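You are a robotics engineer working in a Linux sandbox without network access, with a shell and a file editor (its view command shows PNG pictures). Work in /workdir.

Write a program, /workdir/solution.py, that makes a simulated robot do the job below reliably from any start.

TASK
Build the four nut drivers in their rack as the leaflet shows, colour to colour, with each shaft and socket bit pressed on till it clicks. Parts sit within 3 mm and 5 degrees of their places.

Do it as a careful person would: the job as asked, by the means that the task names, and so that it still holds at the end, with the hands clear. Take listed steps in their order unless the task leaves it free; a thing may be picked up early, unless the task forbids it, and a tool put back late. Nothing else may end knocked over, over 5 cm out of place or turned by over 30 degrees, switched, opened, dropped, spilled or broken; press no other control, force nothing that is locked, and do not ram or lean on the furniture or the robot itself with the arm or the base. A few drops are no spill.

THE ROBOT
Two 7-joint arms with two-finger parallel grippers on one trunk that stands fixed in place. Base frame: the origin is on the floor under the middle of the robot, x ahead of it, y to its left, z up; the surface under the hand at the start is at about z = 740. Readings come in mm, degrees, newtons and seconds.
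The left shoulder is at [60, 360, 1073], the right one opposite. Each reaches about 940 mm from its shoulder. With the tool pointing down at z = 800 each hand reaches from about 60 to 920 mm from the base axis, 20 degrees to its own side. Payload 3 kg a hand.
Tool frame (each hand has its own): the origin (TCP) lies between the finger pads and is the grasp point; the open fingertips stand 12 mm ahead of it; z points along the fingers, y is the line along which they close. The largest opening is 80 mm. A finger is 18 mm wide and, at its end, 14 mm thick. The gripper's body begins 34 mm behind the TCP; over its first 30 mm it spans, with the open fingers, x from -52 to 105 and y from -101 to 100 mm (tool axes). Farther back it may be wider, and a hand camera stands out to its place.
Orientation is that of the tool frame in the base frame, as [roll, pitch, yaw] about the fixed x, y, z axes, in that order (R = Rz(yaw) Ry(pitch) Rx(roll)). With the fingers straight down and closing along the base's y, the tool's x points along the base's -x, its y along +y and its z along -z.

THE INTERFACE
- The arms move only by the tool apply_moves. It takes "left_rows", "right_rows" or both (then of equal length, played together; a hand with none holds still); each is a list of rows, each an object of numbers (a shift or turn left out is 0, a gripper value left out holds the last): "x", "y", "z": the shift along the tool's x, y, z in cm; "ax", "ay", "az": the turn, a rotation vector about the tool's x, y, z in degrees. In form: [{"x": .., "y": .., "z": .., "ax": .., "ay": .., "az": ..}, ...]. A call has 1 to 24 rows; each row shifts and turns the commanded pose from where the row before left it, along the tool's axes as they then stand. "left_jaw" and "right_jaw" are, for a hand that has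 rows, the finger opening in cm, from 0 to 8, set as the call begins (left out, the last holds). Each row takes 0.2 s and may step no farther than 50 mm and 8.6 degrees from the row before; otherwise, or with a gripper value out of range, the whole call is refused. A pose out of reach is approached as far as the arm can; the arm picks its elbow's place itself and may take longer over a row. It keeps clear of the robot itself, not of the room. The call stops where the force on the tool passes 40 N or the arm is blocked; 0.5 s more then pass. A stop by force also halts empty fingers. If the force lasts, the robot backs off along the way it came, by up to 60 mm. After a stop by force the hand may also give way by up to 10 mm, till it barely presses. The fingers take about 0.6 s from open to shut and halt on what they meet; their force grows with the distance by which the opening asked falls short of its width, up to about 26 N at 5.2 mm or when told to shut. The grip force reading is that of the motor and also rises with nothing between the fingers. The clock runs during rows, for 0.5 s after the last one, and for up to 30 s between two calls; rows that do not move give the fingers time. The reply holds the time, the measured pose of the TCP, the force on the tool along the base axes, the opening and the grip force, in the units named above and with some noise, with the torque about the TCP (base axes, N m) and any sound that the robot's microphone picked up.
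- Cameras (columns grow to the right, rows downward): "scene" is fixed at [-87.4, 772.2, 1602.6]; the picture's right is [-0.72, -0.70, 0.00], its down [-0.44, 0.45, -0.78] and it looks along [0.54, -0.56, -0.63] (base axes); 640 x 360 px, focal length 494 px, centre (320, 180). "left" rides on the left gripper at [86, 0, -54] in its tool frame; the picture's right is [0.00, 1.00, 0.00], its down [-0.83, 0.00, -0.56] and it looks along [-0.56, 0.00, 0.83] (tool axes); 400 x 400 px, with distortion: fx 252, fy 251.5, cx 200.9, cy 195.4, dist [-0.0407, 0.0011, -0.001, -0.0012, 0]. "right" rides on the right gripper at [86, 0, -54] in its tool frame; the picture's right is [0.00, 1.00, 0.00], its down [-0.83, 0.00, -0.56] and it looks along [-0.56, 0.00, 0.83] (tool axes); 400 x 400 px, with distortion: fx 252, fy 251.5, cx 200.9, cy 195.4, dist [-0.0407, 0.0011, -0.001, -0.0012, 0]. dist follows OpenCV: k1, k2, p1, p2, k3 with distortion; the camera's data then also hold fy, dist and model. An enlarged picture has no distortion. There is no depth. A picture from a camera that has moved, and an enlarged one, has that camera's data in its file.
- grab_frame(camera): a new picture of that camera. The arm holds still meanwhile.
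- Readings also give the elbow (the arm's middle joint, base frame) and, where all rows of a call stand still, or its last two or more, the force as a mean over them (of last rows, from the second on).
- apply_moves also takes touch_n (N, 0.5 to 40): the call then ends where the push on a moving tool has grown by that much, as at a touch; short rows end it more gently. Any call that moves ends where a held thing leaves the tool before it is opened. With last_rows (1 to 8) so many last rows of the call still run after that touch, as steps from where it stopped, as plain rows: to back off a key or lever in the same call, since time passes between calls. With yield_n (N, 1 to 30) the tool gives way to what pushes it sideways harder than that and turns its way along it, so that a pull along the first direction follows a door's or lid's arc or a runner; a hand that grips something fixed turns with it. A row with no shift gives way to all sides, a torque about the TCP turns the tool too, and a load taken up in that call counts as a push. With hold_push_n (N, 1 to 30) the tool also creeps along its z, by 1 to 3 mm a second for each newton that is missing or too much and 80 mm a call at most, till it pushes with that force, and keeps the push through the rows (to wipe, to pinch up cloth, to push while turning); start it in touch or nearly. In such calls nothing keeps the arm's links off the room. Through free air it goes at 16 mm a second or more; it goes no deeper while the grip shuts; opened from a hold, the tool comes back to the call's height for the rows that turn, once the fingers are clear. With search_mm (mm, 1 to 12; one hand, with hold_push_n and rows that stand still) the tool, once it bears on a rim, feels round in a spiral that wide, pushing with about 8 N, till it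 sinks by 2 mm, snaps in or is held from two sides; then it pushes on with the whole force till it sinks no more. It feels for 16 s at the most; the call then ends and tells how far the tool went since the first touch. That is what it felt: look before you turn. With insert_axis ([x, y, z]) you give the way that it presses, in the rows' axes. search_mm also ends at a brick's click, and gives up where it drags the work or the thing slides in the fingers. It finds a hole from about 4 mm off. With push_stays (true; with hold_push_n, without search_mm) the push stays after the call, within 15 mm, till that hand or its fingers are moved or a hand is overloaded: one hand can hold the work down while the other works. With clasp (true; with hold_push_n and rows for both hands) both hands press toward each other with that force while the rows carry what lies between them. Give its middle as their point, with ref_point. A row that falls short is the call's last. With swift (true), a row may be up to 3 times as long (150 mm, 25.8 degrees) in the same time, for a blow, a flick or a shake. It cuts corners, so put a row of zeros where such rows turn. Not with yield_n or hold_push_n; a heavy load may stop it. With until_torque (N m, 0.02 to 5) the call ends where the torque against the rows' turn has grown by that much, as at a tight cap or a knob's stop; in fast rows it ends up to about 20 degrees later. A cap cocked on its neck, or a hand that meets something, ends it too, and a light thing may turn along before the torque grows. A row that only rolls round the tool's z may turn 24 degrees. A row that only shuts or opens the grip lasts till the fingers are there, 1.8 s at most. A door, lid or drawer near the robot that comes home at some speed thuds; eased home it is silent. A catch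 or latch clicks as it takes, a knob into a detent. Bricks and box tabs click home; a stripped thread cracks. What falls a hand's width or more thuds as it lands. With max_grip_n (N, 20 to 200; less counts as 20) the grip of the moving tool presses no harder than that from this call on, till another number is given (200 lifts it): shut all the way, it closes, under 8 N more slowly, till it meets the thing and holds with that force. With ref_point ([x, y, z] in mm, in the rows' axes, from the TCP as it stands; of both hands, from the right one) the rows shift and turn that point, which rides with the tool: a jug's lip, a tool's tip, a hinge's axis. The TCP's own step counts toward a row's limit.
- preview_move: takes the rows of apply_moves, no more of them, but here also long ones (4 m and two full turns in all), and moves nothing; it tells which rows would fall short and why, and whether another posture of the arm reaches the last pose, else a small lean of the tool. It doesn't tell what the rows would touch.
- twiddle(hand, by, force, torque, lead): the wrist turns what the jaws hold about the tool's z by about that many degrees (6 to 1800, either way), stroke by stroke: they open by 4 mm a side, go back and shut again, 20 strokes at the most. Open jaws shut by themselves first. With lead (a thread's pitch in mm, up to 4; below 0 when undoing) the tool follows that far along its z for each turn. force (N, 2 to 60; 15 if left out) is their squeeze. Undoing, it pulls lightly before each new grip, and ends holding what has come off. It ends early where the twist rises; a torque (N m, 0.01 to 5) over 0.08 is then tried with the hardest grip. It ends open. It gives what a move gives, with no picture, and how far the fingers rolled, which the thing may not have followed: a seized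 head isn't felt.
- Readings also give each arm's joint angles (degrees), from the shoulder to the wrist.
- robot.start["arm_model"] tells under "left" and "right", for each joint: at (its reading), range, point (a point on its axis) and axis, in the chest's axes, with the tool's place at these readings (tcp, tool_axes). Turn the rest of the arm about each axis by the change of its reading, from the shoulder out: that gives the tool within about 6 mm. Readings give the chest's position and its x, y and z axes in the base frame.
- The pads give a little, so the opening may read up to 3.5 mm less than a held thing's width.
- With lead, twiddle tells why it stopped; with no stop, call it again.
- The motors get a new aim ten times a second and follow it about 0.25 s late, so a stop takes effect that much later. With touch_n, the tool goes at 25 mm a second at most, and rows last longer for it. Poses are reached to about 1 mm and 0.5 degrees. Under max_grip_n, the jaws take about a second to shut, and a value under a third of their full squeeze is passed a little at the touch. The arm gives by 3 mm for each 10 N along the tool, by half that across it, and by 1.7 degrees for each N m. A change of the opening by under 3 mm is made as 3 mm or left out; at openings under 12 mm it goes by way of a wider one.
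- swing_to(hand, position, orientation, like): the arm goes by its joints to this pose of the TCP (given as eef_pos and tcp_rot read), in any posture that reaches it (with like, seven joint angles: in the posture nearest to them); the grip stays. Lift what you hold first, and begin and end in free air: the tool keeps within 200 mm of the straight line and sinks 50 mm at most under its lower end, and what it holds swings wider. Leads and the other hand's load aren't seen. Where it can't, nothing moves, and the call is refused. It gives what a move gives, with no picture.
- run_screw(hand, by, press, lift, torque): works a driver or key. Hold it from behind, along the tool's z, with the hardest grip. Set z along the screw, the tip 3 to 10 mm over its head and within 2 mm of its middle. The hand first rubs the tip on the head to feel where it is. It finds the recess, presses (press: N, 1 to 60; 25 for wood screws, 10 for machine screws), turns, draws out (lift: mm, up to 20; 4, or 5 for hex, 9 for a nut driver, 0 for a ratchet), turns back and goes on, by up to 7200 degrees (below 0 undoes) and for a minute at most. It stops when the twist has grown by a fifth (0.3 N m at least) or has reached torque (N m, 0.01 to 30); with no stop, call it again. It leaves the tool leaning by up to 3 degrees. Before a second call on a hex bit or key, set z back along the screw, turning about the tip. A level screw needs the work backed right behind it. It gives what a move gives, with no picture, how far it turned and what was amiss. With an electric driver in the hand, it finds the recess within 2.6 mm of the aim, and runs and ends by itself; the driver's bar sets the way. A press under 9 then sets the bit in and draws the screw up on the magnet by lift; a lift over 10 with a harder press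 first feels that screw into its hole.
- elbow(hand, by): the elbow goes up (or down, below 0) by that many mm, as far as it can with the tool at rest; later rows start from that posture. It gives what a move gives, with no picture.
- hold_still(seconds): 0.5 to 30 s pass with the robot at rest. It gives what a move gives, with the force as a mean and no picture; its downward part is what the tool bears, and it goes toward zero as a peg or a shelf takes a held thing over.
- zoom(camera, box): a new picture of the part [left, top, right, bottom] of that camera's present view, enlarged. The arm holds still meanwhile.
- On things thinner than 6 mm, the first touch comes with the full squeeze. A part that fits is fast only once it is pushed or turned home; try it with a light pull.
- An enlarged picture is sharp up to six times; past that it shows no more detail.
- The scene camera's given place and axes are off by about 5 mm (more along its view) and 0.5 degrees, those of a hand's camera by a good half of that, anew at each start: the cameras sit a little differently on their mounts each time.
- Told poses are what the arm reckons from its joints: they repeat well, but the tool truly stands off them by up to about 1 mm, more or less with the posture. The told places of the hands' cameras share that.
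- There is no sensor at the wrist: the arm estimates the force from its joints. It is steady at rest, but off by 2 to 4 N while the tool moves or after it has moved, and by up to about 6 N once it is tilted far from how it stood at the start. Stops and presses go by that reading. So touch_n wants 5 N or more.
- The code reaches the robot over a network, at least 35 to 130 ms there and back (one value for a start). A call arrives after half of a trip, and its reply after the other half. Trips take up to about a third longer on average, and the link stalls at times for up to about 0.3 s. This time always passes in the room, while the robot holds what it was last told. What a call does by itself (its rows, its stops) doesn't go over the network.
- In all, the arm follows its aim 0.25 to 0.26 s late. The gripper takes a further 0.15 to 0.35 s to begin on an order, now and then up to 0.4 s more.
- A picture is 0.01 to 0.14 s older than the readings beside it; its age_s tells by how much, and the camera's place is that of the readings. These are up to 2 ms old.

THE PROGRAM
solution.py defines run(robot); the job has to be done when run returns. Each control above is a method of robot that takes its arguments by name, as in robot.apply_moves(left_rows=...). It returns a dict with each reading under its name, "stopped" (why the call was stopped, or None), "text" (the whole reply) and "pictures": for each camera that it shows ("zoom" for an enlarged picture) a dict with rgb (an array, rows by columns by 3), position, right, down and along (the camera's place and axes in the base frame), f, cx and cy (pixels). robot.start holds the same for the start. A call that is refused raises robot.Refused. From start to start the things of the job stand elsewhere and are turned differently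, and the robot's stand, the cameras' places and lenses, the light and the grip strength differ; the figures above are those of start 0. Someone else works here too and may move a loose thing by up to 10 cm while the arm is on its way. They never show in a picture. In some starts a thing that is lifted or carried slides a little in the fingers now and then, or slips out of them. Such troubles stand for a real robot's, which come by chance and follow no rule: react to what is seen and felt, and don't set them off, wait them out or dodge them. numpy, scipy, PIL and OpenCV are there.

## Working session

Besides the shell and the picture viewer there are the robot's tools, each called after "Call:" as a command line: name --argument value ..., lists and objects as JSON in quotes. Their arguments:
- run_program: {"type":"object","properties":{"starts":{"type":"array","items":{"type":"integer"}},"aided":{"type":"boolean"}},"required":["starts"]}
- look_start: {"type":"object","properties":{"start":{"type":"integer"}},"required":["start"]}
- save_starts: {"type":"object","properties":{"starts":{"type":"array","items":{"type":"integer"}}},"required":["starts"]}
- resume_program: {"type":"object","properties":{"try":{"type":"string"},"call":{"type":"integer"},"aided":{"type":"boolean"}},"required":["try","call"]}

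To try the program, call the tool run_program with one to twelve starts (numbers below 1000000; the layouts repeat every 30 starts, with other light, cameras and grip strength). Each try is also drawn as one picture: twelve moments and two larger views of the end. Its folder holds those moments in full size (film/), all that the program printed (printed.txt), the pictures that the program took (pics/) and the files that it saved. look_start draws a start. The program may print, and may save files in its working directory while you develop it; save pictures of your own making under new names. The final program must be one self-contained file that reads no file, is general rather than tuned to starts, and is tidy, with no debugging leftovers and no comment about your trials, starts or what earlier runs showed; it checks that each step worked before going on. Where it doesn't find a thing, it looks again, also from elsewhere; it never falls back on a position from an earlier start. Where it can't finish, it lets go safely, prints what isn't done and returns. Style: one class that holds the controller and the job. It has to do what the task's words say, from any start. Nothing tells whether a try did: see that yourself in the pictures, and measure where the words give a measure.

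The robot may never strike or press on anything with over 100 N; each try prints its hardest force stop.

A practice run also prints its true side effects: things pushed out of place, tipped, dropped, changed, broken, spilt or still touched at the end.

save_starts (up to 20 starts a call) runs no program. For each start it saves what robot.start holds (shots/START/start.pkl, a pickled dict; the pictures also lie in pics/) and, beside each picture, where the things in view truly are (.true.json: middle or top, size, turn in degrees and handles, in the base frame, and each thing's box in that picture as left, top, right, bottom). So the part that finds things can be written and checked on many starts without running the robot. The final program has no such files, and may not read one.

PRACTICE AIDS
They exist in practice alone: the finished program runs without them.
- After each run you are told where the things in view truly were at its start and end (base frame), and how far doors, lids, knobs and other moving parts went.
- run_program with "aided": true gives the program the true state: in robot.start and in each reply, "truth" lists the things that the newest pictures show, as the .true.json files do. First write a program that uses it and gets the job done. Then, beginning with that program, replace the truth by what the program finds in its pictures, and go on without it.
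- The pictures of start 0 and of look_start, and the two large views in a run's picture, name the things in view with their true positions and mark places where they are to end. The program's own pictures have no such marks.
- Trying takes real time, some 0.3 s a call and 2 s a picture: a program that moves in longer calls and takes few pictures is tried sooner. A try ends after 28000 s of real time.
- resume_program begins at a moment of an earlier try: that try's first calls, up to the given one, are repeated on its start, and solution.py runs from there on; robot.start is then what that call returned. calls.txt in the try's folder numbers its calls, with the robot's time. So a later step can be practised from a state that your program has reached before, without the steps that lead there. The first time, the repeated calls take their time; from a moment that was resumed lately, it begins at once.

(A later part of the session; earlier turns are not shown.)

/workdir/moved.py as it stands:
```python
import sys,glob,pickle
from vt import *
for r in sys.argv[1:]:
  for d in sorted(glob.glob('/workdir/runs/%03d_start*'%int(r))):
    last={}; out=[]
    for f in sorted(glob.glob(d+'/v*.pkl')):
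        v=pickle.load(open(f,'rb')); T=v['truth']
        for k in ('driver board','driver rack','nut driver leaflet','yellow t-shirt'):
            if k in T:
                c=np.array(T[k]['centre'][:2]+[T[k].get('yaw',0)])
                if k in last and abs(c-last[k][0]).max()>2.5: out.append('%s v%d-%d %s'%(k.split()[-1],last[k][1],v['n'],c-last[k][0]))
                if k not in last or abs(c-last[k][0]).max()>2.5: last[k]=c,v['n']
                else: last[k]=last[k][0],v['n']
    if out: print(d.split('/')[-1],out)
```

Call:
run_program --starts '[30,33,36,37,40,41,44,45,46,47,48,50]'

```text
start 30: the program ran to its end; ended at 1674 s after 1131 calls; force stops 0; side effects: nd shaft3 on the floor; picture: runs/030_start30/film.png
truly, at the start (base frame, mm): red driver handle middle [630.0, -245.0, 762.0], turned -90.0 degrees; yellow driver handle middle [630.0, 240.0, 762.0], turned -90.0 degrees; green driver handle middle [630.0, -180.0, 762.0], turned -90.0 degrees; blue driver handle middle [630.0, 305.0, 762.0], turned -90.0 degrees; red driver shaft middle [520.0, 190.0, 800.0], turned -90.0 degrees; red socket bit middle [504.0, -227.0, 755.0], turned 94.0 degrees; yellow driver shaft middle [520.0, 90.0, 800.0], turned -90.0 degrees; yellow socket bit middle [592.0, -312.0, 747.0], turned 107.0 degrees; green driver shaft middle [520.0, 240.0, 800.0], turned -90.0 degrees; green socket bit middle [695.0, -311.0, 748.0], turned 158.0 degrees; blue driver shaft middle [520.0, 140.0, 800.0], turned -90.0 degrees; blue socket bit middle [505.0, 42.0, 758.0], turned -104.0 degrees; driver rack middle [645.0, 30.0, 772.0], turned -90.0 degrees; driver board middle [600.0, 30.0, 762.0], turned -90.0 degrees; yellow t-shirt middle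 [873.0, -420.0, 772.0], its own corners (two of the hem, then the upper outer ends) [[794.0, -425.0, 741.0], [866.0, -416.0, 741.0], [922.0, -519.0, 741.0], [818.0, -343.0, 741.0]], the middle of its top edge [957.0, -443.0, 745.0], 20% lying open
truly, at the end (base frame, mm): red driver handle middle [645.0, 127.0, 808.0], turned -31.0 degrees; yellow driver handle middle [645.0, 63.0, 808.0], turned -120.0 degrees; green driver handle middle [645.0, -2.0, 808.0], turned 69.0 degrees; blue driver handle middle [645.0, -65.0, 808.0], turned -120.0 degrees; red driver shaft middle [645.0, 127.0, 870.0], turned -40.0 degrees; red socket bit middle [645.0, 127.0, 923.0], turned -123.0 degrees; yellow driver shaft middle [645.0, 63.0, 870.0], turned -74.0 degrees; yellow socket bit middle [645.0, 63.0, 923.0], turned 12.0 degrees; green driver shaft middle [645.0, -2.0, 870.0], turned 12.0 degrees; green socket bit middle [645.0, -2.0, 923.0], turned -73.0 degrees; blue socket bit middle [500.0, 45.0, 758.0], turned 152.0 degrees
Not in place: the blue shaft, the blue bit.
drops 7 t 1673.6 cpu 104.539361833

start 33: the program ran to its end; ended at 2036 s after 1342 calls; force stops 0; side effects: none; picture: runs/030_start33/film.png
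truly, at the start (base frame, mm): red driver handle middle [530.0, -345.0, 762.0], turned -90.0 degrees; yellow driver handle middle [530.0, 140.0, 762.0], turned -90.0 degrees; green driver handle middle [530.0, -280.0, 762.0], turned -90.0 degrees; blue driver handle middle [530.0, 205.0, 762.0], turned -90.0 degrees; red driver shaft middle [420.0, 90.0, 800.0], turned -90.0 degrees; red socket bit middle [343.0, -7.0, 746.0], turned -158.0 degrees; yellow driver shaft middle [420.0, -10.0, 800.0], turned -90.0 degrees; yellow socket bit middle [398.0, -309.0, 756.0], turned 23.0 degrees; green driver shaft middle [420.0, 140.0, 800.0], turned -90.0 degrees; green socket bit middle [470.0, -131.0, 757.0], turned -23.0 degrees; blue driver shaft middle [420.0, 40.0, 800.0], turned -90.0 degrees; blue socket bit middle [363.0, -135.0, 749.0], turned 106.0 degrees; nut driver leaflet middle [746.0, -61.0, 873.0], turned -87.0 degrees; driver rack middle [545.0, -70.0, 772.0], turned -90.0 degrees; driver board middle [500.0, -70.0, 762.0], turned -90.0 degrees; yellow t-shirt middle [773.0, -520.0, 772.0], its own corners (two of the hem, then the upper outer ends) [[694.0, -525.0, 741.0], [766.0, -516.0, 741.0], [822.0, -619.0, 741.0], [719.0, -444.0, 741.0]], the middle of its top edge [857.0, -543.0, 745.0], 20% lying open
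truly, at the end (base frame, mm): red driver handle middle [537.0, 24.0, 808.0], turned 154.0 degrees; yellow driver handle middle [539.0, -39.0, 808.0], turned -90.0 degrees; green driver handle middle [540.0, -104.0, 808.0], turned -160.0 degrees; blue driver handle middle [542.0, -167.0, 808.0], turned -113.0 degrees; red driver shaft middle [537.0, 24.0, 870.0], turned -81.0 degrees; red socket bit middle [537.0, 24.0, 923.0], turned -71.0 degrees; yellow driver shaft middle [539.0, -39.0, 870.0], turned -172.0 degrees; yellow socket bit middle [539.0, -39.0, 923.0], turned 105.0 degrees; blue driver shaft middle [542.0, -167.0, 870.0], turned -116.0 degrees; blue socket bit middle [542.0, -167.0, 923.0], turned 60.0 degrees
All four nut drivers are built in their rack.
drops 7 t 2035.7 cpu 248.582038158

start 36: the program ran to its end; ended at 1928 s after 1256 calls; force stops 0; side effects: nd tip3 on the floor; picture: runs/030_start36/film.png
truly, at the start (base frame, mm): red driver handle middle [530.0, -295.0, 762.0], turned -90.0 degrees; yellow driver handle middle [530.0, 190.0, 762.0], turned -90.0 degrees; green driver handle middle [530.0, -230.0, 762.0], turned -90.0 degrees; blue driver handle middle [530.0, 255.0, 762.0], turned -90.0 degrees; red driver shaft middle [420.0, 140.0, 800.0], turned -90.0 degrees; red socket bit middle [618.0, 96.0, 755.0], turned -74.0 degrees; yellow driver shaft middle [420.0, 40.0, 800.0], turned -90.0 degrees; yellow socket bit middle [555.0, -347.0, 751.0], turned -88.0 degrees; green driver shaft middle [420.0, 190.0, 800.0], turned -90.0 degrees; green socket bit middle [365.0, 117.0, 748.0], turned 159.0 degrees; blue driver shaft middle [420.0, 90.0, 800.0], turned -90.0 degrees; blue socket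 bit middle [453.0, -99.0, 758.0], turned -104.0 degrees; driver rack middle [545.0, -20.0, 772.0], turned -90.0 degrees; nut driver leaflet middle [811.0, -21.0, 873.0], turned -92.0 degrees; yellow t-shirt middle [773.0, -470.0, 772.0], its own corners (two of the hem, then the upper outer ends) [[694.0, -475.0, 741.0], [766.0, -466.0, 741.0], [822.0, -569.0, 741.0], [719.0, -394.0, 741.0]], the middle of its top edge [857.0, -493.0, 745.0], 20% lying open; driver board middle [500.0, -20.0, 762.0], turned -90.0 degrees
truly, at the end (base frame, mm): red driver shaft middle [544.0, 79.0, 870.0], turned -35.0 degrees; red socket bit middle [544.0, 79.0, 923.0], turned -122.0 degrees; new gear middle [640.0, -750.0, 767.0], turned -90.0 degrees
Not in place: the blue bit.
drops 7 t 1928.4 cpu 178.419512274

start 37: the program ran to its end; ended at 2492 s after 1491 calls; force stops 0; side effects: nd shaft1 on the floor; picture: runs/030_start37/film.png
truly, at the start (base frame, mm): red driver handle middle [530.0, -245.0, 762.0], turned -90.0 degrees; yellow driver handle middle [530.0, 240.0, 762.0], turned -90.0 degrees; green driver handle middle [530.0, -180.0, 762.0], turned -90.0 degrees; blue driver handle middle [530.0, 305.0, 762.0], turned -90.0 degrees; red driver shaft middle [420.0, 190.0, 800.0], turned -90.0 degrees; red socket bit middle [390.0, -136.0, 755.0], turned -4.0 degrees; yellow driver shaft middle [420.0, 90.0, 800.0], turned -90.0 degrees; yellow socket bit middle [335.0, 114.0, 747.0], turned 144.0 degrees; green driver shaft middle [420.0, 240.0, 800.0], turned -90.0 degrees; green socket bit middle [684.0, -246.0, 748.0], turned -9.0 degrees; blue driver shaft middle [420.0, 140.0, 800.0], turned -90.0 degrees; blue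 socket bit middle [539.0, -304.0, 749.0], turned -53.0 degrees; driver rack middle [545.0, 30.0, 772.0], turned -90.0 degrees; nut driver leaflet middle [795.0, 164.0, 873.0], turned -72.0 degrees; driver board middle [500.0, 30.0, 762.0], turned -90.0 degrees; yellow t-shirt middle [773.0, -421.0, 772.0], its own corners (two of the hem, then the upper outer ends) [[694.0, -425.0, 741.0], [766.0, -417.0, 741.0], [822.0, -519.0, 741.0], [718.0, -344.0, 741.0]], the middle of its top edge [857.0, -443.0, 745.0], 20% lying open
truly, at the end (base frame, mm): red driver handle middle [546.0, 126.0, 808.0], turned 151.0 degrees; yellow driver handle middle [546.0, 63.0, 808.0], turned -120.0 degrees; green driver handle middle [545.0, -2.0, 808.0], turned 145.0 degrees; blue driver handle middle [546.0, -66.0, 808.0], turned -114.0 degrees; red driver shaft middle [546.0, 126.0, 870.0], turned 78.0 degrees; red socket bit middle [546.0, 126.0, 923.0], turned 171.0 degrees; yellow driver shaft middle [244.0, -238.0, 6.0], turned 91.0 degrees; yellow socket bit middle [335.0, 114.0, 747.0], turned 144.0 degrees; green driver shaft middle [545.0, -2.0, 870.0], turned 85.0 degrees; green socket bit middle [545.0, -2.0, 923.0], turned 4.0 degrees; blue driver shaft middle [546.0, -66.0, 870.0], turned -36.0 degrees; blue socket bit middle [546.0, -66.0, 923.0], turned -29.0 degrees; new gear middle [640.0, -700.0, 767.0], turned -90.0 degrees
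Not in place: the yellow shaft, the yellow bit.
drops 4 t 2492.2 cpu 215.56505387

start 40: the program ran to its end; ended at 1477 s after 994 calls; force stops 0; side effects: nd handle3 was dropped, not set down; nd handle2 was dropped, not set down; picture: runs/030_start40/film.png
truly, at the start (base frame, mm): red driver handle middle [580.0, -295.0, 762.0], turned -90.0 degrees; yellow driver handle middle [580.0, 190.0, 762.0], turned -90.0 degrees; green driver handle middle [580.0, -230.0, 762.0], turned -90.0 degrees; blue driver handle middle [580.0, 255.0, 762.0], turned -90.0 degrees; red driver shaft middle [470.0, 140.0, 800.0], turned -90.0 degrees; red socket bit middle [419.0, -34.0, 751.0], turned 179.0 degrees; yellow driver shaft middle [470.0, 40.0, 800.0], turned -90.0 degrees; yellow socket bit middle [659.0, -160.0, 756.0], turned 14.0 degrees; green driver shaft middle [470.0, 190.0, 800.0], turned -90.0 degrees; green socket bit middle [489.0, -219.0, 757.0], turned 88.0 degrees; blue driver shaft middle [470.0, 90.0, 800.0], turned -90.0 degrees; blue socket bit middle [468.0, -252.0, 758.0], turned 32.0 degrees; driver rack middle [595.0, -20.0, 772.0], turned -90.0 degrees; driver board middle [550.0, -20.0, 762.0], turned -90.0 degrees; nut driver leaflet middle [842.0, 76.0, 873.0], turned -79.0 degrees; yellow t-shirt middle [823.0, -470.0, 772.0], its own corners (two of the hem, then the upper outer ends) [[744.0, -475.0, 741.0], [816.0, -466.0, 741.0], [872.0, -569.0, 741.0], [769.0, -393.0, 741.0]], the middle of its top edge [907.0, -493.0, 745.0], 20% lying open
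truly, at the end (base frame, mm): red driver handle middle [596.0, 76.0, 808.0], turned 151.0 degrees; yellow driver handle middle [596.0, 12.0, 808.0], turned -119.0 degrees; green driver handle middle [595.0, -52.0, 808.0], turned -179.0 degrees; blue driver handle middle [596.0, -116.0, 808.0], turned -160.0 degrees; red driver shaft middle [596.0, 76.0, 870.0], turned -71.0 degrees; red socket bit middle [596.0, 76.0, 923.0], turned -71.0 degrees; yellow driver shaft middle [596.0, 12.0, 870.0], turned 95.0 degrees; yellow socket bit middle [596.0, 12.0, 923.0], turned -78.0 degrees; green driver shaft middle [595.0, -52.0, 870.0], turned -31.0 degrees; green socket bit middle [595.0, -52.0, 923.0], turned 52.0 degrees; blue driver shaft middle [596.0, -116.0, 870.0], turned -88.0 degrees; blue socket bit middle [596.0, -116.0, 923.0], turned 177.0 degrees
All four nut drivers are built in their rack.
drops 7 t 1476.7 cpu 119.536777362

start 41: the program ran to its end; ended at 1830 s after 1200 calls; force stops 0; side effects: none; picture: runs/030_start41/film.png
truly, at the start (base frame, mm): red driver handle middle [480.0, -345.0, 762.0], turned -90.0 degrees; yellow driver handle middle [480.0, 140.0, 762.0], turned -90.0 degrees; green driver handle middle [480.0, -280.0, 762.0], turned -90.0 degrees; blue driver handle middle [480.0, 205.0, 762.0], turned -90.0 degrees; red driver shaft middle [370.0, 90.0, 800.0], turned -90.0 degrees; red socket bit middle [567.0, -120.0, 755.0], turned 33.0 degrees; yellow driver shaft middle [370.0, -10.0, 800.0], turned -90.0 degrees; yellow socket bit middle [340.0, 38.0, 756.0], turned -154.0 degrees; green driver shaft middle [370.0, 140.0, 800.0], turned -90.0 degrees; green socket bit middle [362.0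, -74.0, 757.0], turned -25.0 degrees; blue driver shaft middle [370.0, 40.0, 800.0], turned -90.0 degrees; blue socket bit middle [404.0, 88.0, 758.0], turned 6.0 degrees; nut driver leaflet middle [726.0, 35.0, 873.0], turned -96.0 degrees; driver rack middle [495.0, -70.0, 772.0], turned -90.0 degrees; driver board middle [450.0, -70.0, 762.0], turned -90.0 degrees; yellow t-shirt middle [723.0, -520.0, 772.0], its own corners (two of the hem, then the upper outer ends) [[644.0, -525.0, 741.0], [716.0, -516.0, 741.0], [772.0, -619.0, 741.0], [669.0, -444.0, 741.0]], the middle of its top edge [807.0, -543.0, 745.0], 20% lying open
truly, at the end (base frame, mm): red driver handle middle [496.0, 25.0, 808.0], turned -13.0 degrees; yellow driver handle middle [495.0, -39.0, 808.0], turned -118.0 degrees; green driver handle middle [496.0, -102.0, 808.0], turned -1.0 degrees; blue driver handle middle [496.0, -165.0, 808.0], turned 138.0 degrees; red driver shaft middle [496.0, 25.0, 870.0], turned 123.0 degrees; red socket bit middle [496.0, 25.0, 923.0], turned -143.0 degrees; yellow driver shaft middle [495.0, -39.0, 870.0], turned -154.0 degrees; yellow socket bit middle [495.0, -39.0, 923.0], turned -146.0 degrees; green driver shaft middle [496.0, -102.0, 870.0], turned 180.0 degrees; green socket bit middle [496.0, -102.0, 923.0], turned -4.0 degrees; blue driver shaft middle [496.0, -165.0, 870.0], turned -123.0 degrees; blue socket bit middle [496.0, -165.0, 923.0], turned 156.0 degrees; new gear middle [590.0, -800.0, 767.0], turned -90.0 degrees; yellow t-shirt middle [723.0, -520.0, 772.0], its own corners (two of the hem, then the upper outer ends) [[644.0, -525.0, 741.0], [716.0, -516.0, 741.0], [772.0, -619.0, 741.0], [669.0, -444.0, 741.0]], the middle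 of its top edge [807.0, -543.0, 745.0], 20% lying open
All four nut drivers are built in their rack.
drops 7 t 1830.0 cpu 173.87407356

start 44: the program ran to its end; ended at 1499 s after 940 calls; force stops 0; side effects: none; picture: runs/030_start44/film.png
truly, at the start (base frame, mm): red driver handle middle [480.0, -245.0, 762.0], turned -90.0 degrees; yellow driver handle middle [480.0, 240.0, 762.0], turned -90.0 degrees; green driver handle middle [480.0, -180.0, 762.0], turned -90.0 degrees; blue driver handle middle [480.0, 305.0, 762.0], turned -90.0 degrees; red driver shaft middle [370.0, 190.0, 800.0], turned -90.0 degrees; red socket bit middle [293.0, 269.0, 746.0], turned 165.0 degrees; yellow driver shaft middle [370.0, 90.0, 800.0], turned -90.0 degrees; yellow socket bit middle [338.0, -126.0, 756.0], turned 173.0 degrees; green driver shaft middle [370.0, 240.0, 800.0], turned -90.0 degrees; green socket bit middle [499.0, -140.0, 757.0], turned 68.0 degrees; blue driver shaft middle [370.0, 140.0, 800.0], turned -90.0 degrees; blue socket bit middle [350.0, -210.0, 758.0], turned 73.0 degrees; driver rack middle [495.0, 30.0, 772.0], turned -90.0 degrees; driver board middle [450.0, 30.0, 762.0], turned -90.0 degrees; nut driver leaflet middle [737.0, 28.0, 873.0], turned -77.0 degrees; yellow t-shirt middle [723.0, -420.0, 772.0], its own corners (two of the hem, then the upper outer ends) [[644.0, -425.0, 741.0], [716.0, -416.0, 741.0], [772.0, -519.0, 741.0], [668.0, -344.0, 741.0]], the middle of its top edge [807.0, -443.0, 745.0], 20% lying open
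truly, at the end (base frame, mm): red driver handle middle [496.0, 125.0, 808.0], turned 42.0 degrees; yellow driver handle middle [495.0, 62.0, 808.0], turned 30.0 degrees; green driver handle middle [495.0, -2.0, 808.0], turned -119.0 degrees; blue driver handle middle [496.0, -66.0, 808.0], turned 135.0 degrees; red driver shaft middle [496.0, 125.0, 870.0], turned 79.0 degrees; red socket bit middle [496.0, 125.0, 923.0], turned -93.0 degrees; yellow driver shaft middle [495.0, 62.0, 870.0], turned 74.0 degrees; yellow socket bit middle [495.0, 62.0, 923.0], turned -100.0 degrees; green driver shaft middle [495.0, -2.0, 870.0], turned 59.0 degrees; green socket bit middle [495.0, -2.0, 923.0], turned -32.0 degrees; blue driver shaft middle [496.0, -66.0, 870.0], turned 76.0 degrees; blue socket bit middle [496.0, -66.0, 923.0], turned -97.0 degrees; new gear middle [590.0, -700.0, 767.0], turned -90.0 degrees
All four nut drivers are built in their rack.
drops 7 t 1498.5 cpu 112.117606813

start 45: the program ran to its end; ended at 1502 s after 964 calls; force stops 0; side effects: none; picture: runs/030_start45/film.png
truly, at the start (base frame, mm): red driver handle middle [480.0, -295.0, 762.0], turned -90.0 degrees; yellow driver handle middle [480.0, 190.0, 762.0], turned -90.0 degrees; green driver handle middle [480.0, -230.0, 762.0], turned -90.0 degrees; blue driver handle middle [480.0, 255.0, 762.0], turned -90.0 degrees; red driver shaft middle [370.0, 140.0, 800.0], turned -90.0 degrees; red socket bit middle [296.0, 110.0, 746.0], turned 53.0 degrees; yellow driver shaft middle [370.0, 40.0, 800.0], turned -90.0 degrees; yellow socket bit middle [312.0, -179.0, 747.0], turned -99.0 degrees; green driver shaft middle [370.0, 190.0, 800.0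], turned -90.0 degrees; green socket bit middle [580.0, -183.0, 752.0], turned -17.0 degrees; blue driver shaft middle [370.0, 90.0, 800.0], turned -90.0 degrees; blue socket bit middle [504.0, -381.0, 749.0], turned -108.0 degrees; nut driver leaflet middle [738.0, 89.0, 873.0], turned -79.0 degrees; driver rack middle [495.0, -20.0, 772.0], turned -90.0 degrees; driver board middle [450.0, -20.0, 762.0], turned -90.0 degrees; yellow t-shirt middle [723.0, -471.0, 772.0], its own corners (two of the hem, then the upper outer ends) [[644.0, -475.0, 741.0], [716.0, -467.0, 741.0], [772.0, -569.0, 741.0], [668.0, -394.0, 741.0]], the middle of its top edge [807.0, -493.0, 745.0], 20% lying open
truly, at the end (base frame, mm): red driver handle middle [494.0, 76.0, 808.0], turned 148.0 degrees; yellow driver handle middle [494.0, 11.0, 808.0], turned -111.0 degrees; green driver handle middle [495.0, -53.0, 808.0], turned 143.0 degrees; blue driver handle middle [495.0, -116.0, 808.0], turned -120.0 degrees; red driver shaft middle [494.0, 76.0, 870.0], turned 145.0 degrees; red socket bit middle [494.0, 76.0, 923.0], turned -128.0 degrees; yellow driver shaft middle [494.0, 11.0, 870.0], turned 128.0 degrees; yellow socket bit middle [494.0, 12.0, 923.0], turned -134.0 degrees; green driver shaft middle [495.0, -53.0, 870.0], turned 144.0 degrees; green socket bit middle [495.0, -53.0, 923.0], turned 62.0 degrees; blue driver shaft middle [495.0, -116.0, 870.0], turned -45.0 degrees; blue socket bit middle [495.0, -116.0, 923.0], turned 45.0 degrees; new gear middle [590.0, -750.0, 767.0], turned -90.0 degrees; yellow t-shirt middle [723.0, -471.0, 772.0], its own corners (two of the hem, then the upper outer ends) [[644.0, -475.0, 741.0], [716.0, -467.0, 741.0], [772.0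, -569.0, 741.0], [668.0, -394.0, 741.0]], the middle of its top edge [807.0, -493.0, 745.0], 20% lying open
All four nut drivers are built in their rack.
drops 7 t 1502.4 cpu 142.502596891

start 46: the program ran to its end; ended at 1390 s after 947 calls; force stops 0; side effects: none; picture: runs/030_start46/film.png
truly, at the start (base frame, mm): red driver handle middle [630.0, -195.0, 762.0], turned -90.0 degrees; yellow driver handle middle [630.0, 290.0, 762.0], turned -90.0 degrees; green driver handle middle [630.0, -130.0, 762.0], turned -90.0 degrees; blue driver handle middle [630.0, 355.0, 762.0], turned -90.0 degrees; red driver shaft middle [520.0, 240.0, 800.0], turned -90.0 degrees; red socket bit middle [757.0, 128.0, 746.0], turned -173.0 degrees; yellow driver shaft middle [520.0, 140.0, 800.0], turned -90.0 degrees; yellow socket bit middle [556.0, -142.0, 756.0], turned 36.0 degrees; green driver shaft middle [520.0, 290.0, 800.0], turned -90.0 degrees; green socket bit middle [446.0, 303.0, 748.0], turned 56.0 degrees; blue driver shaft middle [520.0, 190.0, 800.0], turned -90.0 degrees; blue socket bit middle [455.0, -190.0, 749.0], turned 104.0 degrees; driver board middle [600.0, 80.0, 762.0], turned -90.0 degrees; driver rack middle [645.0, 80.0, 772.0], turned -90.0 degrees
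truly, at the end (base frame, mm): red driver handle middle [645.0, 176.0, 808.0], turned 154.0 degrees; yellow driver handle middle [646.0, 113.0, 808.0], turned -120.0 degrees; green driver handle middle [645.0, 48.0, 808.0], turned -41.0 degrees; blue driver handle middle [646.0, -16.0, 808.0], turned -101.0 degrees; red driver shaft middle [645.0, 176.0, 870.0], turned -57.0 degrees; red socket bit middle [645.0, 176.0, 923.0], turned -144.0 degrees; yellow driver shaft middle [646.0, 113.0, 870.0], turned -74.0 degrees; yellow socket bit middle [646.0, 113.0, 923.0], turned -69.0 degrees; green driver shaft middle [645.0, 48.0, 870.0], turned -77.0 degrees; green socket bit middle [645.0, 48.0, 923.0], turned 102.0 degrees; blue driver shaft middle [646.0, -16.0, 870.0], turned -90.0 degrees; blue socket bit middle [646.0, -16.0, 923.0], turned -92.0 degrees
All four nut drivers are built in their rack.
drops 7 t 1390.0 cpu 126.603983512

start 47: the program ran to its end; ended at 2966 s after 2133 calls; force stops 0; side effects: nd handle0 was dropped, not set down; nd handle2 was dropped, not set down; picture: runs/030_start47/film.png
truly, at the start (base frame, mm): red driver handle middle [630.0, -345.0, 762.0], turned -90.0 degrees; yellow driver handle middle [630.0, 140.0, 762.0], turned -90.0 degrees; green driver handle middle [630.0, -280.0, 762.0], turned -90.0 degrees; blue driver handle middle [630.0, 205.0, 762.0], turned -90.0 degrees; red driver shaft middle [520.0, 90.0, 800.0], turned -90.0 degrees; red socket bit middle [501.0, -238.0, 755.0], turned -120.0 degrees; yellow driver shaft middle [520.0, -10.0, 800.0], turned -90.0 degrees; yellow socket bit middle [578.0, -113.0, 756.0], turned -7.0 degrees; green driver shaft middle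 [520.0, 140.0, 800.0], turned -90.0 degrees; green socket bit middle [572.0, -157.0, 757.0], turned -82.0 degrees; blue driver shaft middle [520.0, 40.0, 800.0], turned -90.0 degrees; blue socket bit middle [731.0, -10.0, 754.0], turned 3.0 degrees; driver board middle [600.0, -70.0, 762.0], turned -90.0 degrees; driver rack middle [645.0, -70.0, 772.0], turned -90.0 degrees
truly, at the end (base frame, mm): red driver handle middle [646.0, 26.0, 808.0], turned 80.0 degrees; yellow driver handle middle [645.0, -38.0, 808.0], turned 29.0 degrees; green driver handle middle [534.0, -81.0, 795.0], turned -164.0 degrees; blue driver handle middle [646.0, -165.0, 808.0], turned -37.0 degrees; red driver shaft middle [646.0, 26.0, 870.0], turned -11.0 degrees; red socket bit middle [646.0, 26.0, 923.0], turned -9.0 degrees; yellow driver shaft middle [645.0, -38.0, 870.0], turned -165.0 degrees; yellow socket bit middle [578.0, -113.0, 756.0], turned -7.0 degrees; green driver shaft middle [520.0, 140.0, 800.0], turned -90.0 degrees; green socket bit middle [572.0, -157.0, 757.0], turned -82.0 degrees; blue driver shaft middle [646.0, -165.0, 870.0], turned -106.0 degrees; blue socket bit middle [644.0, -104.0, 774.0], turned -41.0 degrees
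Not in place: the green handle, the green shaft, the yellow bit, the green bit, the blue bit.
drops 7 t 2966.1 cpu 295.052175287

start 48: the program ran to its end; ended at 1866 s after 1133 calls; force stops 0; side effects: none; picture: runs/030_start48/film.png
truly, at the start (base frame, mm): red driver handle middle [530.0, -295.0, 762.0], turned -90.0 degrees; yellow driver handle middle [530.0, 190.0, 762.0], turned -90.0 degrees; green driver handle middle [530.0, -230.0, 762.0], turned -90.0 degrees; blue driver handle middle [530.0, 255.0, 762.0], turned -90.0 degrees; red driver shaft middle [420.0, 140.0, 800.0], turned -90.0 degrees; red socket bit middle [654.0, -393.0, 746.0], turned 123.0 degrees; yellow driver shaft middle [420.0, 40.0, 800.0], turned -90.0 degrees; yellow socket bit middle [526.0, -356.0, 747.0], turned -20.0 degrees; green driver shaft middle [420.0, 190.0, 800.0], turned -90.0 degrees; green socket bit middle [461.0, -77.0, 757.0], turned -63.0 degrees; blue driver shaft middle [420.0, 90.0, 800.0], turned -90.0 degrees; blue socket bit middle [430.0, -320.0, 758.0], turned 23.0 degrees; driver rack middle [545.0, -20.0, 772.0], turned -90.0 degrees; driver board middle [500.0, -20.0, 762.0], turned -90.0 degrees; nut driver leaflet middle [765.0, 17.0, 873.0], turned -82.0 degrees
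truly, at the end (base frame, mm): red driver handle middle [545.0, 76.0, 808.0], turned -30.0 degrees; yellow driver handle middle [546.0, 11.0, 808.0], turned -101.0 degrees; green driver handle middle [545.0, -53.0, 808.0], turned -32.0 degrees; blue driver handle middle [545.0, -117.0, 808.0], turned -106.0 degrees; red driver shaft middle [545.0, 76.0, 870.0], turned 74.0 degrees; red socket bit middle [545.0, 76.0, 923.0], turned -100.0 degrees; yellow driver shaft middle [546.0, 11.0, 870.0], turned -87.0 degrees; yellow socket bit middle [546.0, 11.0, 923.0], turned -169.0 degrees; green driver shaft middle [545.0, -53.0, 870.0], turned -18.0 degrees; green socket bit middle [545.0, -53.0, 923.0], turned -101.0 degrees; blue driver shaft middle [545.0, -117.0, 870.0], turned -113.0 degrees; blue socket bit middle [545.0, -117.0, 923.0], turned -25.0 degrees; new gear middle [640.0, -750.0, 767.0], turned -90.0 degrees
All four nut drivers are built in their rack.
drops 7 t 1865.7 cpu 270.440323967

start 50: the program ran to its end; ended at 2062 s after 1259 calls; force stops 0; side effects: nd shaft0 on the floor; picture: runs/030_start50/film.png
truly, at the start (base frame, mm): red driver handle middle [530.0, -395.0, 762.0], turned -90.0 degrees; yellow driver handle middle [530.0, 90.0, 762.0], turned -90.0 degrees; green driver handle middle [530.0, -330.0, 762.0], turned -90.0 degrees; blue driver handle middle [530.0, 155.0, 762.0], turned -90.0 degrees; red driver shaft middle [420.0, 40.0, 800.0], turned -90.0 degrees; red socket bit middle [551.0, -486.0, 746.0], turned -172.0 degrees; yellow driver shaft middle [420.0, -60.0, 800.0], turned -90.0 degrees; yellow socket bit middle [389.0, -14.0, 756.0], turned 76.0 degrees; green driver shaft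 middle [420.0, 90.0, 800.0], turned -90.0 degrees; green socket bit middle [343.0, 20.0, 748.0], turned 81.0 degrees; blue driver shaft middle [420.0, -10.0, 800.0], turned -90.0 degrees; blue socket bit middle [366.0, -278.0, 749.0], turned 175.0 degrees; driver rack middle [545.0, -120.0, 772.0], turned -90.0 degrees; nut driver leaflet middle [770.0, -26.0, 873.0], turned -85.0 degrees; driver board middle [500.0, -120.0, 762.0], turned -90.0 degrees
truly, at the end (base frame, mm): blue driver handle middle [545.0, -217.0, 808.0], turned 63.0 degrees; red socket bit middle [551.0, -486.0, 746.0], turned -172.0 degrees; blue driver shaft middle [545.0, -217.0, 870.0], turned -15.0 degrees; blue socket bit middle [545.0, -216.0, 923.0], turned -8.0 degrees
truly, parts that move: door turns from 0 (shut) to 100 (open) degrees: 0 at the start, 0 to 0 on the way, 0 at the end
Not in place: the red shaft, the red bit.
drops 7 t 2061.6 cpu 231.376147424
```

```bash
cd /workdir; export OMP_NUM_THREADS=1; python ds.py 30 | cut -c1-120; python moved.py 30
```

```text
Traceback (most recent call last):
  File "/workdir/ds.py", line 21, in <module>
    x=[x for x in L[i-2:i] if 'DROP' in x][0]; p=nums(x.split('TRUE')[1])[:3]
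                                                      ~~~~~~~~~~~~~~~^^^
IndexError: list index out of range
```

```bash
cd /workdir && python sm.py 30 | cut -c1-1800
```

```text
== 030_start30 Not in place: the blue shaft, the blue bit.
drops 7 t 1673.6 cpu 104.539361833
#160 gh DROP; #162 gh build it slipped out of the fingers; #227 rh build it slipped out of the fingers; #293 ys DROP; #295 ys build it slipped out of the fingers; #350 gs DROP; #352 gs build it slipped out of the fingers; #375 gs put down; #441 rs DROP; #443 rs build it slipped out of the fingers; #465 rs DROP; #467 rs build it slipped out of the fingers; #502 rs DROP; #504 rs build it slipped out of the fingers; #527 rs put down; #598 bs DROP; #600 bs build it slipped out of the fingers; #658 bs search it is nowhere to be seen++; #925 yb build it is not where it was; #954 yb build the fingers missed it
== 030_start33 All four nut drivers are built in their rack.
drops 7 t 2035.7 cpu 248.582038158
#84 yh DROP; #86 yh build it slipped out of the fingers; #128 yh put down; #164 yh DROP; #166 yh build it slipped out of the fingers; #260 gh DROP; #262 gh build it slipped out of the fingers+; #399 ys DROP; #401 ys build it slipped out of the fingers; #427 ys put down; #433 ys build no hand gets at it; #448 ys build it slipped out of the fingers+; #496 ys DROP; #498 ys build it slipped out of the fingers; #522 ys put down; #621 rs DROP; #623 rs build it slipped out of the fingers; #634 rs shove; #660 rs build no hand gets at it+; #708 bs shove; #743 rs build it slipped out of the fingers; #756 rs touched+; #759 rs build the fingers met something; #801 yb build it slipped out of the fingers; #821 yb put down; #830 yb swing refused: [60.2 37.6 15.0 86.5 -10.9 57.1 64.2]+++++; #874 yb DROP; #876 yb build it slipped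 out of the fingers; #894 yb touched+; #897 yb build the fingers met something; #935 yb build it slipped out of the fingers; #1007 gb put down; #1073 bb put down; #1110 bb build it slipped out of the fingers; #1195 rs build it slipped out of the fingers; #1218 rs put down
== 030_start36 Not in place: the blue bit.
drops 7 t 1928.4 cpu 178.419512274
#75 rb put down; #94 yh DROP; #96 yh build it slipped out of the fingers; #155 bh build it slipped out of the fingers; #219 gh DROP; #221 gh build it slipped out of the fingers; #398 rs DROP; #400 rs build it slipped out of the fingers; #408 rs shove; #434 rs build no hand gets at it+; #490 bs shove; #530 rs put down; #566 rs DROP; #568 rs build it slipped out of the fingers; #588 rs put down; #658 yb DROP; #660 yb build it slipped out of the fingers+; #728 yb put down; #807 gb put down; #843 gb build it slipped out of the fingers+; #975 bb build it is not where it was; #992 bb build it slipped out of the fingers; #993 bb <lambda> the right hand was stopped: STOP1; #1015 bb DROP; #1017 bb build it slipped out of the fingers; #1053 bb put down; #1091 bb DROP; #1093 bb build it slipped out of the fingers; #1134 bb search it is nowhere to be seen++
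== 030_start37 Not in place: the yellow shaft, the yellow bit.
drops 4 t 2492.2 cpu 215.56505387
#251 ys DROP; #253 ys build it slipped out of the fingers; #261 ys build no hand gets at it+; #371 bs shove; #402 ys build it slipped out of the fingers; #422 ys build the fingers missed it; #546 bb put down; #558 bb build it is not where it was; #580 bb put down; #615 bb DROP; #617 bb build it slipped out of the fingers; #666 bb search it is nowhere to be seen; #684 bb DROP; #686 bb build it slipped out of the fingers; #732 bb search it is nowhere to be seen; #796 ys DROP; #798 ys build it slipped out of the fingers; #834 ys identify there is no place to look from; #1011 ys search it is nowhere to be seen; #1062 ys swing refused: [66.0 58.5 13.4 59.8 -12.9 62.8 -10.8]++++; #1073 ys swing refused: [63.8 49.5 16.8 77.3 -15.5 55.4 84.]; #1074 ys swing refused: [58.5 57.0 27.5 67.8 -26.3 61.6 40.9]; #1075 ys swing refused: [55.9 60.5 32.5 63.3 -31.4 64.5 20.5]; #1076 ys swing refused: [54.5 62.5 35.3 60.8 -34.2 66.1 9.1]; #1077 ys swing refused: [53.9 63.3 36.5 59.8 -35.4 66.8 4.6]; #1078 ys swing refused: [53.7 63.7 37.0 59.3 -35.9 67.1 2.3]; #1079 ys swing refused: [53.4 64.1 37.6 58.8 -36.5 67.4 0.1]; #1081 ys swing refused: [53.7 63.7 37.0 59.3 -35.9 67.1 2.3]; #1083 ys swing refused: [53.9 63.3 36.5 59.8 -35.4 66.8 4.6]; #1085 ys swing refused: [54.5 62.5 35.3 60.8 -34.2 66.1 9.1]; #1086 ys swing refused: [54.2 62.9 35.9 60.3 -34.8 66.5 6.9]; #1088 ys swing refused: [54.5 62.5 35.3 60.8 -34.2 66.1 9.1]; #1090 ys swing refused: [55.9 60.5 32.5 63.3 -31.4 64.5 20.5]; #1091 ys swing refused: [55.4 61.3 33.7 62.3 -32.5 65.2 15.9]; #1092 ys swing refused: [55.1 61.7 34.2 61.8 -33.1 65.5 13.7]; #1093 ys swing refused: [54.8 62.1 34.8 61.3 -33.7 65.8 11.4]; #1095 ys swing refused: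 [55.1 61.7 34.2 61.8 -33.1 65.5 13.7]; #1097 ys swing refused: [55.4 61.3 33.7 62.3 -32.5 65.2 
== 030_start40 All four nut drivers are built in their rack.
drops 7 t 1476.7 cpu 119.536777362
#109 bh DROP; #111 bh build it slipped out of the fingers; #198 gh DROP; #200 gh build it slipped out of the fingers; #219 gh DROP; #221 gh build it slipped out of the fingers; #245 gh put down; #286 gh DROP; #288 gh build it slipped out of the fingers; #397 ys DROP; #399 ys build it slipped out of the fingers; #425 ys put down; #446 ys DROP; #448 ys build it slipped out of the fingers; #521 gs DROP; #523 gs build it slipped out of the fingers; #588 gs build it is not where it was; #651 gs put down; #917 bb put down
== 030_start41 All four nut drivers are built in their rack.
drops 7 t 1830.0 cpu 173.87407356
#84  swing refused: [72.2 68.9 10.8 40.0 -10.6 71.6 -25.4]+++; #91  swing refused: [68.7 64.4 10.9 46.4 -9.8 69.6 -27.7]+; #94  swing refused: [67.8 63.3 11. 48.0 -9.6 69.1 -28.3]; #96  swing refused: [68.7 64.4 10.9 46.4 -9.8 69.6 -27.7]; #98  swing refused: [72.2 68.9 10.8 40.0 -10.6 71.6 -25.4]; #99  swing refused: [70.5 66.7 10.8 43.2 -10.2 70.6 -26.6]; #100  swing refused: [69.6 65.6 10.9 44.8 -10.0 70.1 -27.1]; #102  swing refused: [70.5 66.7 10.8 43.2 -10.2 70.6 -26.6]; #103  identify the right hand was stopped: the arm fell short; #188 rb put down; #277 bh DROP; #279 bh build it slipped out of the fingers; #302 bh DROP; #304 bh build it slipped out of the fingers; #340 bh DROP; #342 bh build it slipped out of the fingers; #512 gs DROP; #514 gs build it slipped out of the fingers; #537 gs put down; #673 yb put down; #740 gb build it is not where it was; #781 gb DROP; #783 gb build it slipped out of the fingers; #876 rb DROP; #878 rb build it slipped out of the fingers;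 #947 rb put down; #959 rb build it is not where it was; #1012 rb DROP; #1014 rb build it slipped out of the fingers; #1047 rb put down; #1128 bb put down
== 030_start44 All four nut drivers are built in their rack.
drops 7 t 1498.5 cpu 112.117606813
#61 yh DROP; #63 yh build it slipped out of the fingers; #238 rh DROP; #240 rh build it slipped out of the fingers; #279 rh no way; #279 rh build the left hand has no clear way; #445 yb DROP; #447 yb build it slipped out of the fingers; #492 yb DROP; #494 yb build it slipped out of the fingers; #539 yb DROP; #541 yb build it slipped out of the fingers; #580 yb put down; #592 yb build it is not where it was; #635 yb DROP; #637 yb build it slipped out of the fingers; #661 yb DROP; #663 yb build it slipped out of the fingers; #687 yb put down; #755 gb put down
== 030_start45 All four nut drivers are built in their rack.
drops 7 t 1502.4 cpu 142.502596891
#256 ys DROP; #258 ys build it slipped out of the fingers; #281 ys DROP; #283 ys build it slipped out of the fingers; #304 ys put down; #340 ys DROP; #342 ys build it slipped out of the fingers; #367 ys put down; #386 ys build it slipped out of the fingers; #423 ys DROP; #425 ys build it slipped out of the fingers; #434 ys shove; #472 ys put down; #495 ys DROP; #497 ys build it slipped out of the fingers; #517 gs DROP; #519 gs build it slipped out of the fingers; #573 rs DROP; #575 rs build it slipped out of the fingers; #605 rs put down; #748 yb put down
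== 030_start46 All four nut drivers are built in their rack.
drops 7 t 1390.0 cpu 126.603983512
#71 rb put down; #312 gs DROP; #314 gs build it slipped out of the fingers; #339 gs put down; #373 gs DROP; #375 gs build it slipped out of the fingers; #400 gs put down; #417 gs DROP; #419 gs build it slipped out of the fingers; #574 yb DROP; #576 yb build it slipped out of the fingers; #596 yb put down; #664 gb DROP; #666 gb build it slipped out of the fingers; #690 gb DROP; #692 gb build it slipped out of the fingers; #732 gb DROP; #734 gb build it slipped out of the fingers; #757 gb put down; #867 bb put down
== 030_start47 Not in place: the green handle, the green shaft, the yellow bit, the green bit, the blue bit.
drops 7 t 2966.1 cpu 295.052175287
#59 bb DROP; #61 bb move_aside it slipped out of the fingers; #118 bb search it is nowhere to be seen++; #249 yh DROP; #251 yh build it slipped out of the fingers; #346 bh DROP; #348 bh build it slipped out of the fingers; #444 gh build it does not go in; #451 gh put down; #482 gh DROP; #484 gh build it slipped out of the fingers; #554 gh build it does not go in; #559 gh DROP; #561 gh build it slipped out of the fingers; #634 gh build it does not go in; #641 gh put down; #712 gh build it does not go in; #719 gh put down; #785 gh build it does not go in; #792 gh put down; #847 rh DROP; #849 rh build it slipped out of the fingers; #924 gh DROP; #926 gh build it slipped out of the fingers; #981 gh build it does not go in; #988 gh put down; #1046 gh build it does not go in; #1053 gh put down; #1168 bs build no hand gets at it+; #1266 rb build no hand gets at it+; #1359 gh build it does not go in; #1366 gh put down; #1437 gh build it does not go in; #1444 gh put down; #1484 gh build it slipped out of the fingers; #1536 gh build it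 does not go in; #1543 gh put down; #1618 gh build it does not go in; #1625 gh put down; #1698 gh build it does not go in; #1705 gh put down; #1782 gh build it does not go in; #1789 gh put down; #1861 gh build it does not go in; #1868 gh put down; #1936 gh build it does not go in; #1943 gh put down; #2010 gh build it does not go in; #2017 gh put down; #2047 gh build no hand gets at it+++
== 030_start48 All four nut drivers are built in their rack.
drops 7 t 1865.7 cpu 270.440323967
#251 ys DROP; #253 ys build it slipped out of the fingers; #268 ys DROP; #270 ys build it slipped out of the fingers; #315 gs DROP; #317 gs build it slipped out of the fingers; #338 gs DROP; #340 gs build it slipped out of the fingers; #349 gs build no hand gets at it+; #405 bs DROP; #407 bs build it slipped out of the fingers; #414 bs shove+; #466 bs put down; #523 bs shove; #528 bs build it is not where it was; #538 bs shove; #584 gs put down; #616 gs DROP; #618 gs build it slipped out of the fingers; #650 yb put down; #721 rb put down; #739 rb DROP; #741 rb build it slipped out of the fingers; #749 rb build no hand gets at it+; #847 bb build no hand gets at it+; #912 gs put down; #984 gb put down; #1064 rb put down
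== 030_start50 Not in place: the red shaft, the red bit.
drops 7 t 2061.6 cpu 231.376147424
#154  identify there is no place to look from; #400 gh DROP; #402 gh build it slipped out of the fingers; #425 gh put down; #466 gh DROP; #468 gh build it slipped out of the fingers; #490 gh put down; #563 rh swing refused: [52.8 67.0 6.7 19.9 -4.5 91.8 35.0]+++++; #574 rh build the left hand was stopped: the arm fell short; #627 ys DROP; #629 ys build it slipped out of the fingers; #730 rs DROP; #732 rs build it slipped out of the fingers; #754 rs put down; #772 rs DROP; #774 rs build it slipped out of the fingers; #808 rs search it is nowhere to be seen++; #914 bs DROP; #916 bs build it slipped out of the fingers; #941 bs put down; #960 bs DROP; #962 bs build it slipped out of the fingers; #986 bs put down; #1054 yb put down; #1172 bb put down
```

```bash
cd /workdir && export OMP_NUM_THREADS=1; sed -i "s/p=nums(x.split('TRUE')\[1\])\[:3\]/p=nums(x.split('TRUE')[1])[:3] if 'TRUE' in x else None/" ds.py; python ds.py 30 | cut -c1-120; cat moved.py | head -20
```

```text
import sys,glob,pickle
from vt import *
for r in sys.argv[1:]:
  for d in sorted(glob.glob('/workdir/runs/%03d_start*'%int(r))):
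    last={}; out=[]
    for f in sorted(glob.glob(d+'/v*.pkl')):
        v=pickle.load(open(f,'rb')); T=v['truth']
        for k in ('driver board','driver rack','nut driver leaflet','yellow t-shirt'):
            if k in T:
                c=np.array(T[k]['centre'][:2]+[T[k].get('yaw',0)])
                if k in last and abs(c-last[k][0]).max()>2.5: out.append('%s v%d-%d %s'%(k.split()[-1],last[k][1],v['n'],c-last[k][0]))
                if k not in last or abs(c-last[k][0]).max()>2.5: last[k]=c,v['n']
                else: last[k]=last[k][0],v['n']
    if out: print(d.split('/')[-1],out)Traceback (most recent call last):
  File "/workdir/ds.py", line 36, in <module>
    t=V(run,min(n+12,len(vs)-1)).truth.get(name); end=np.array(t['centre']+[t['tilt']])
                                                               ~^^^^^^^^^^
TypeError: 'NoneType' object is not subscriptable
```

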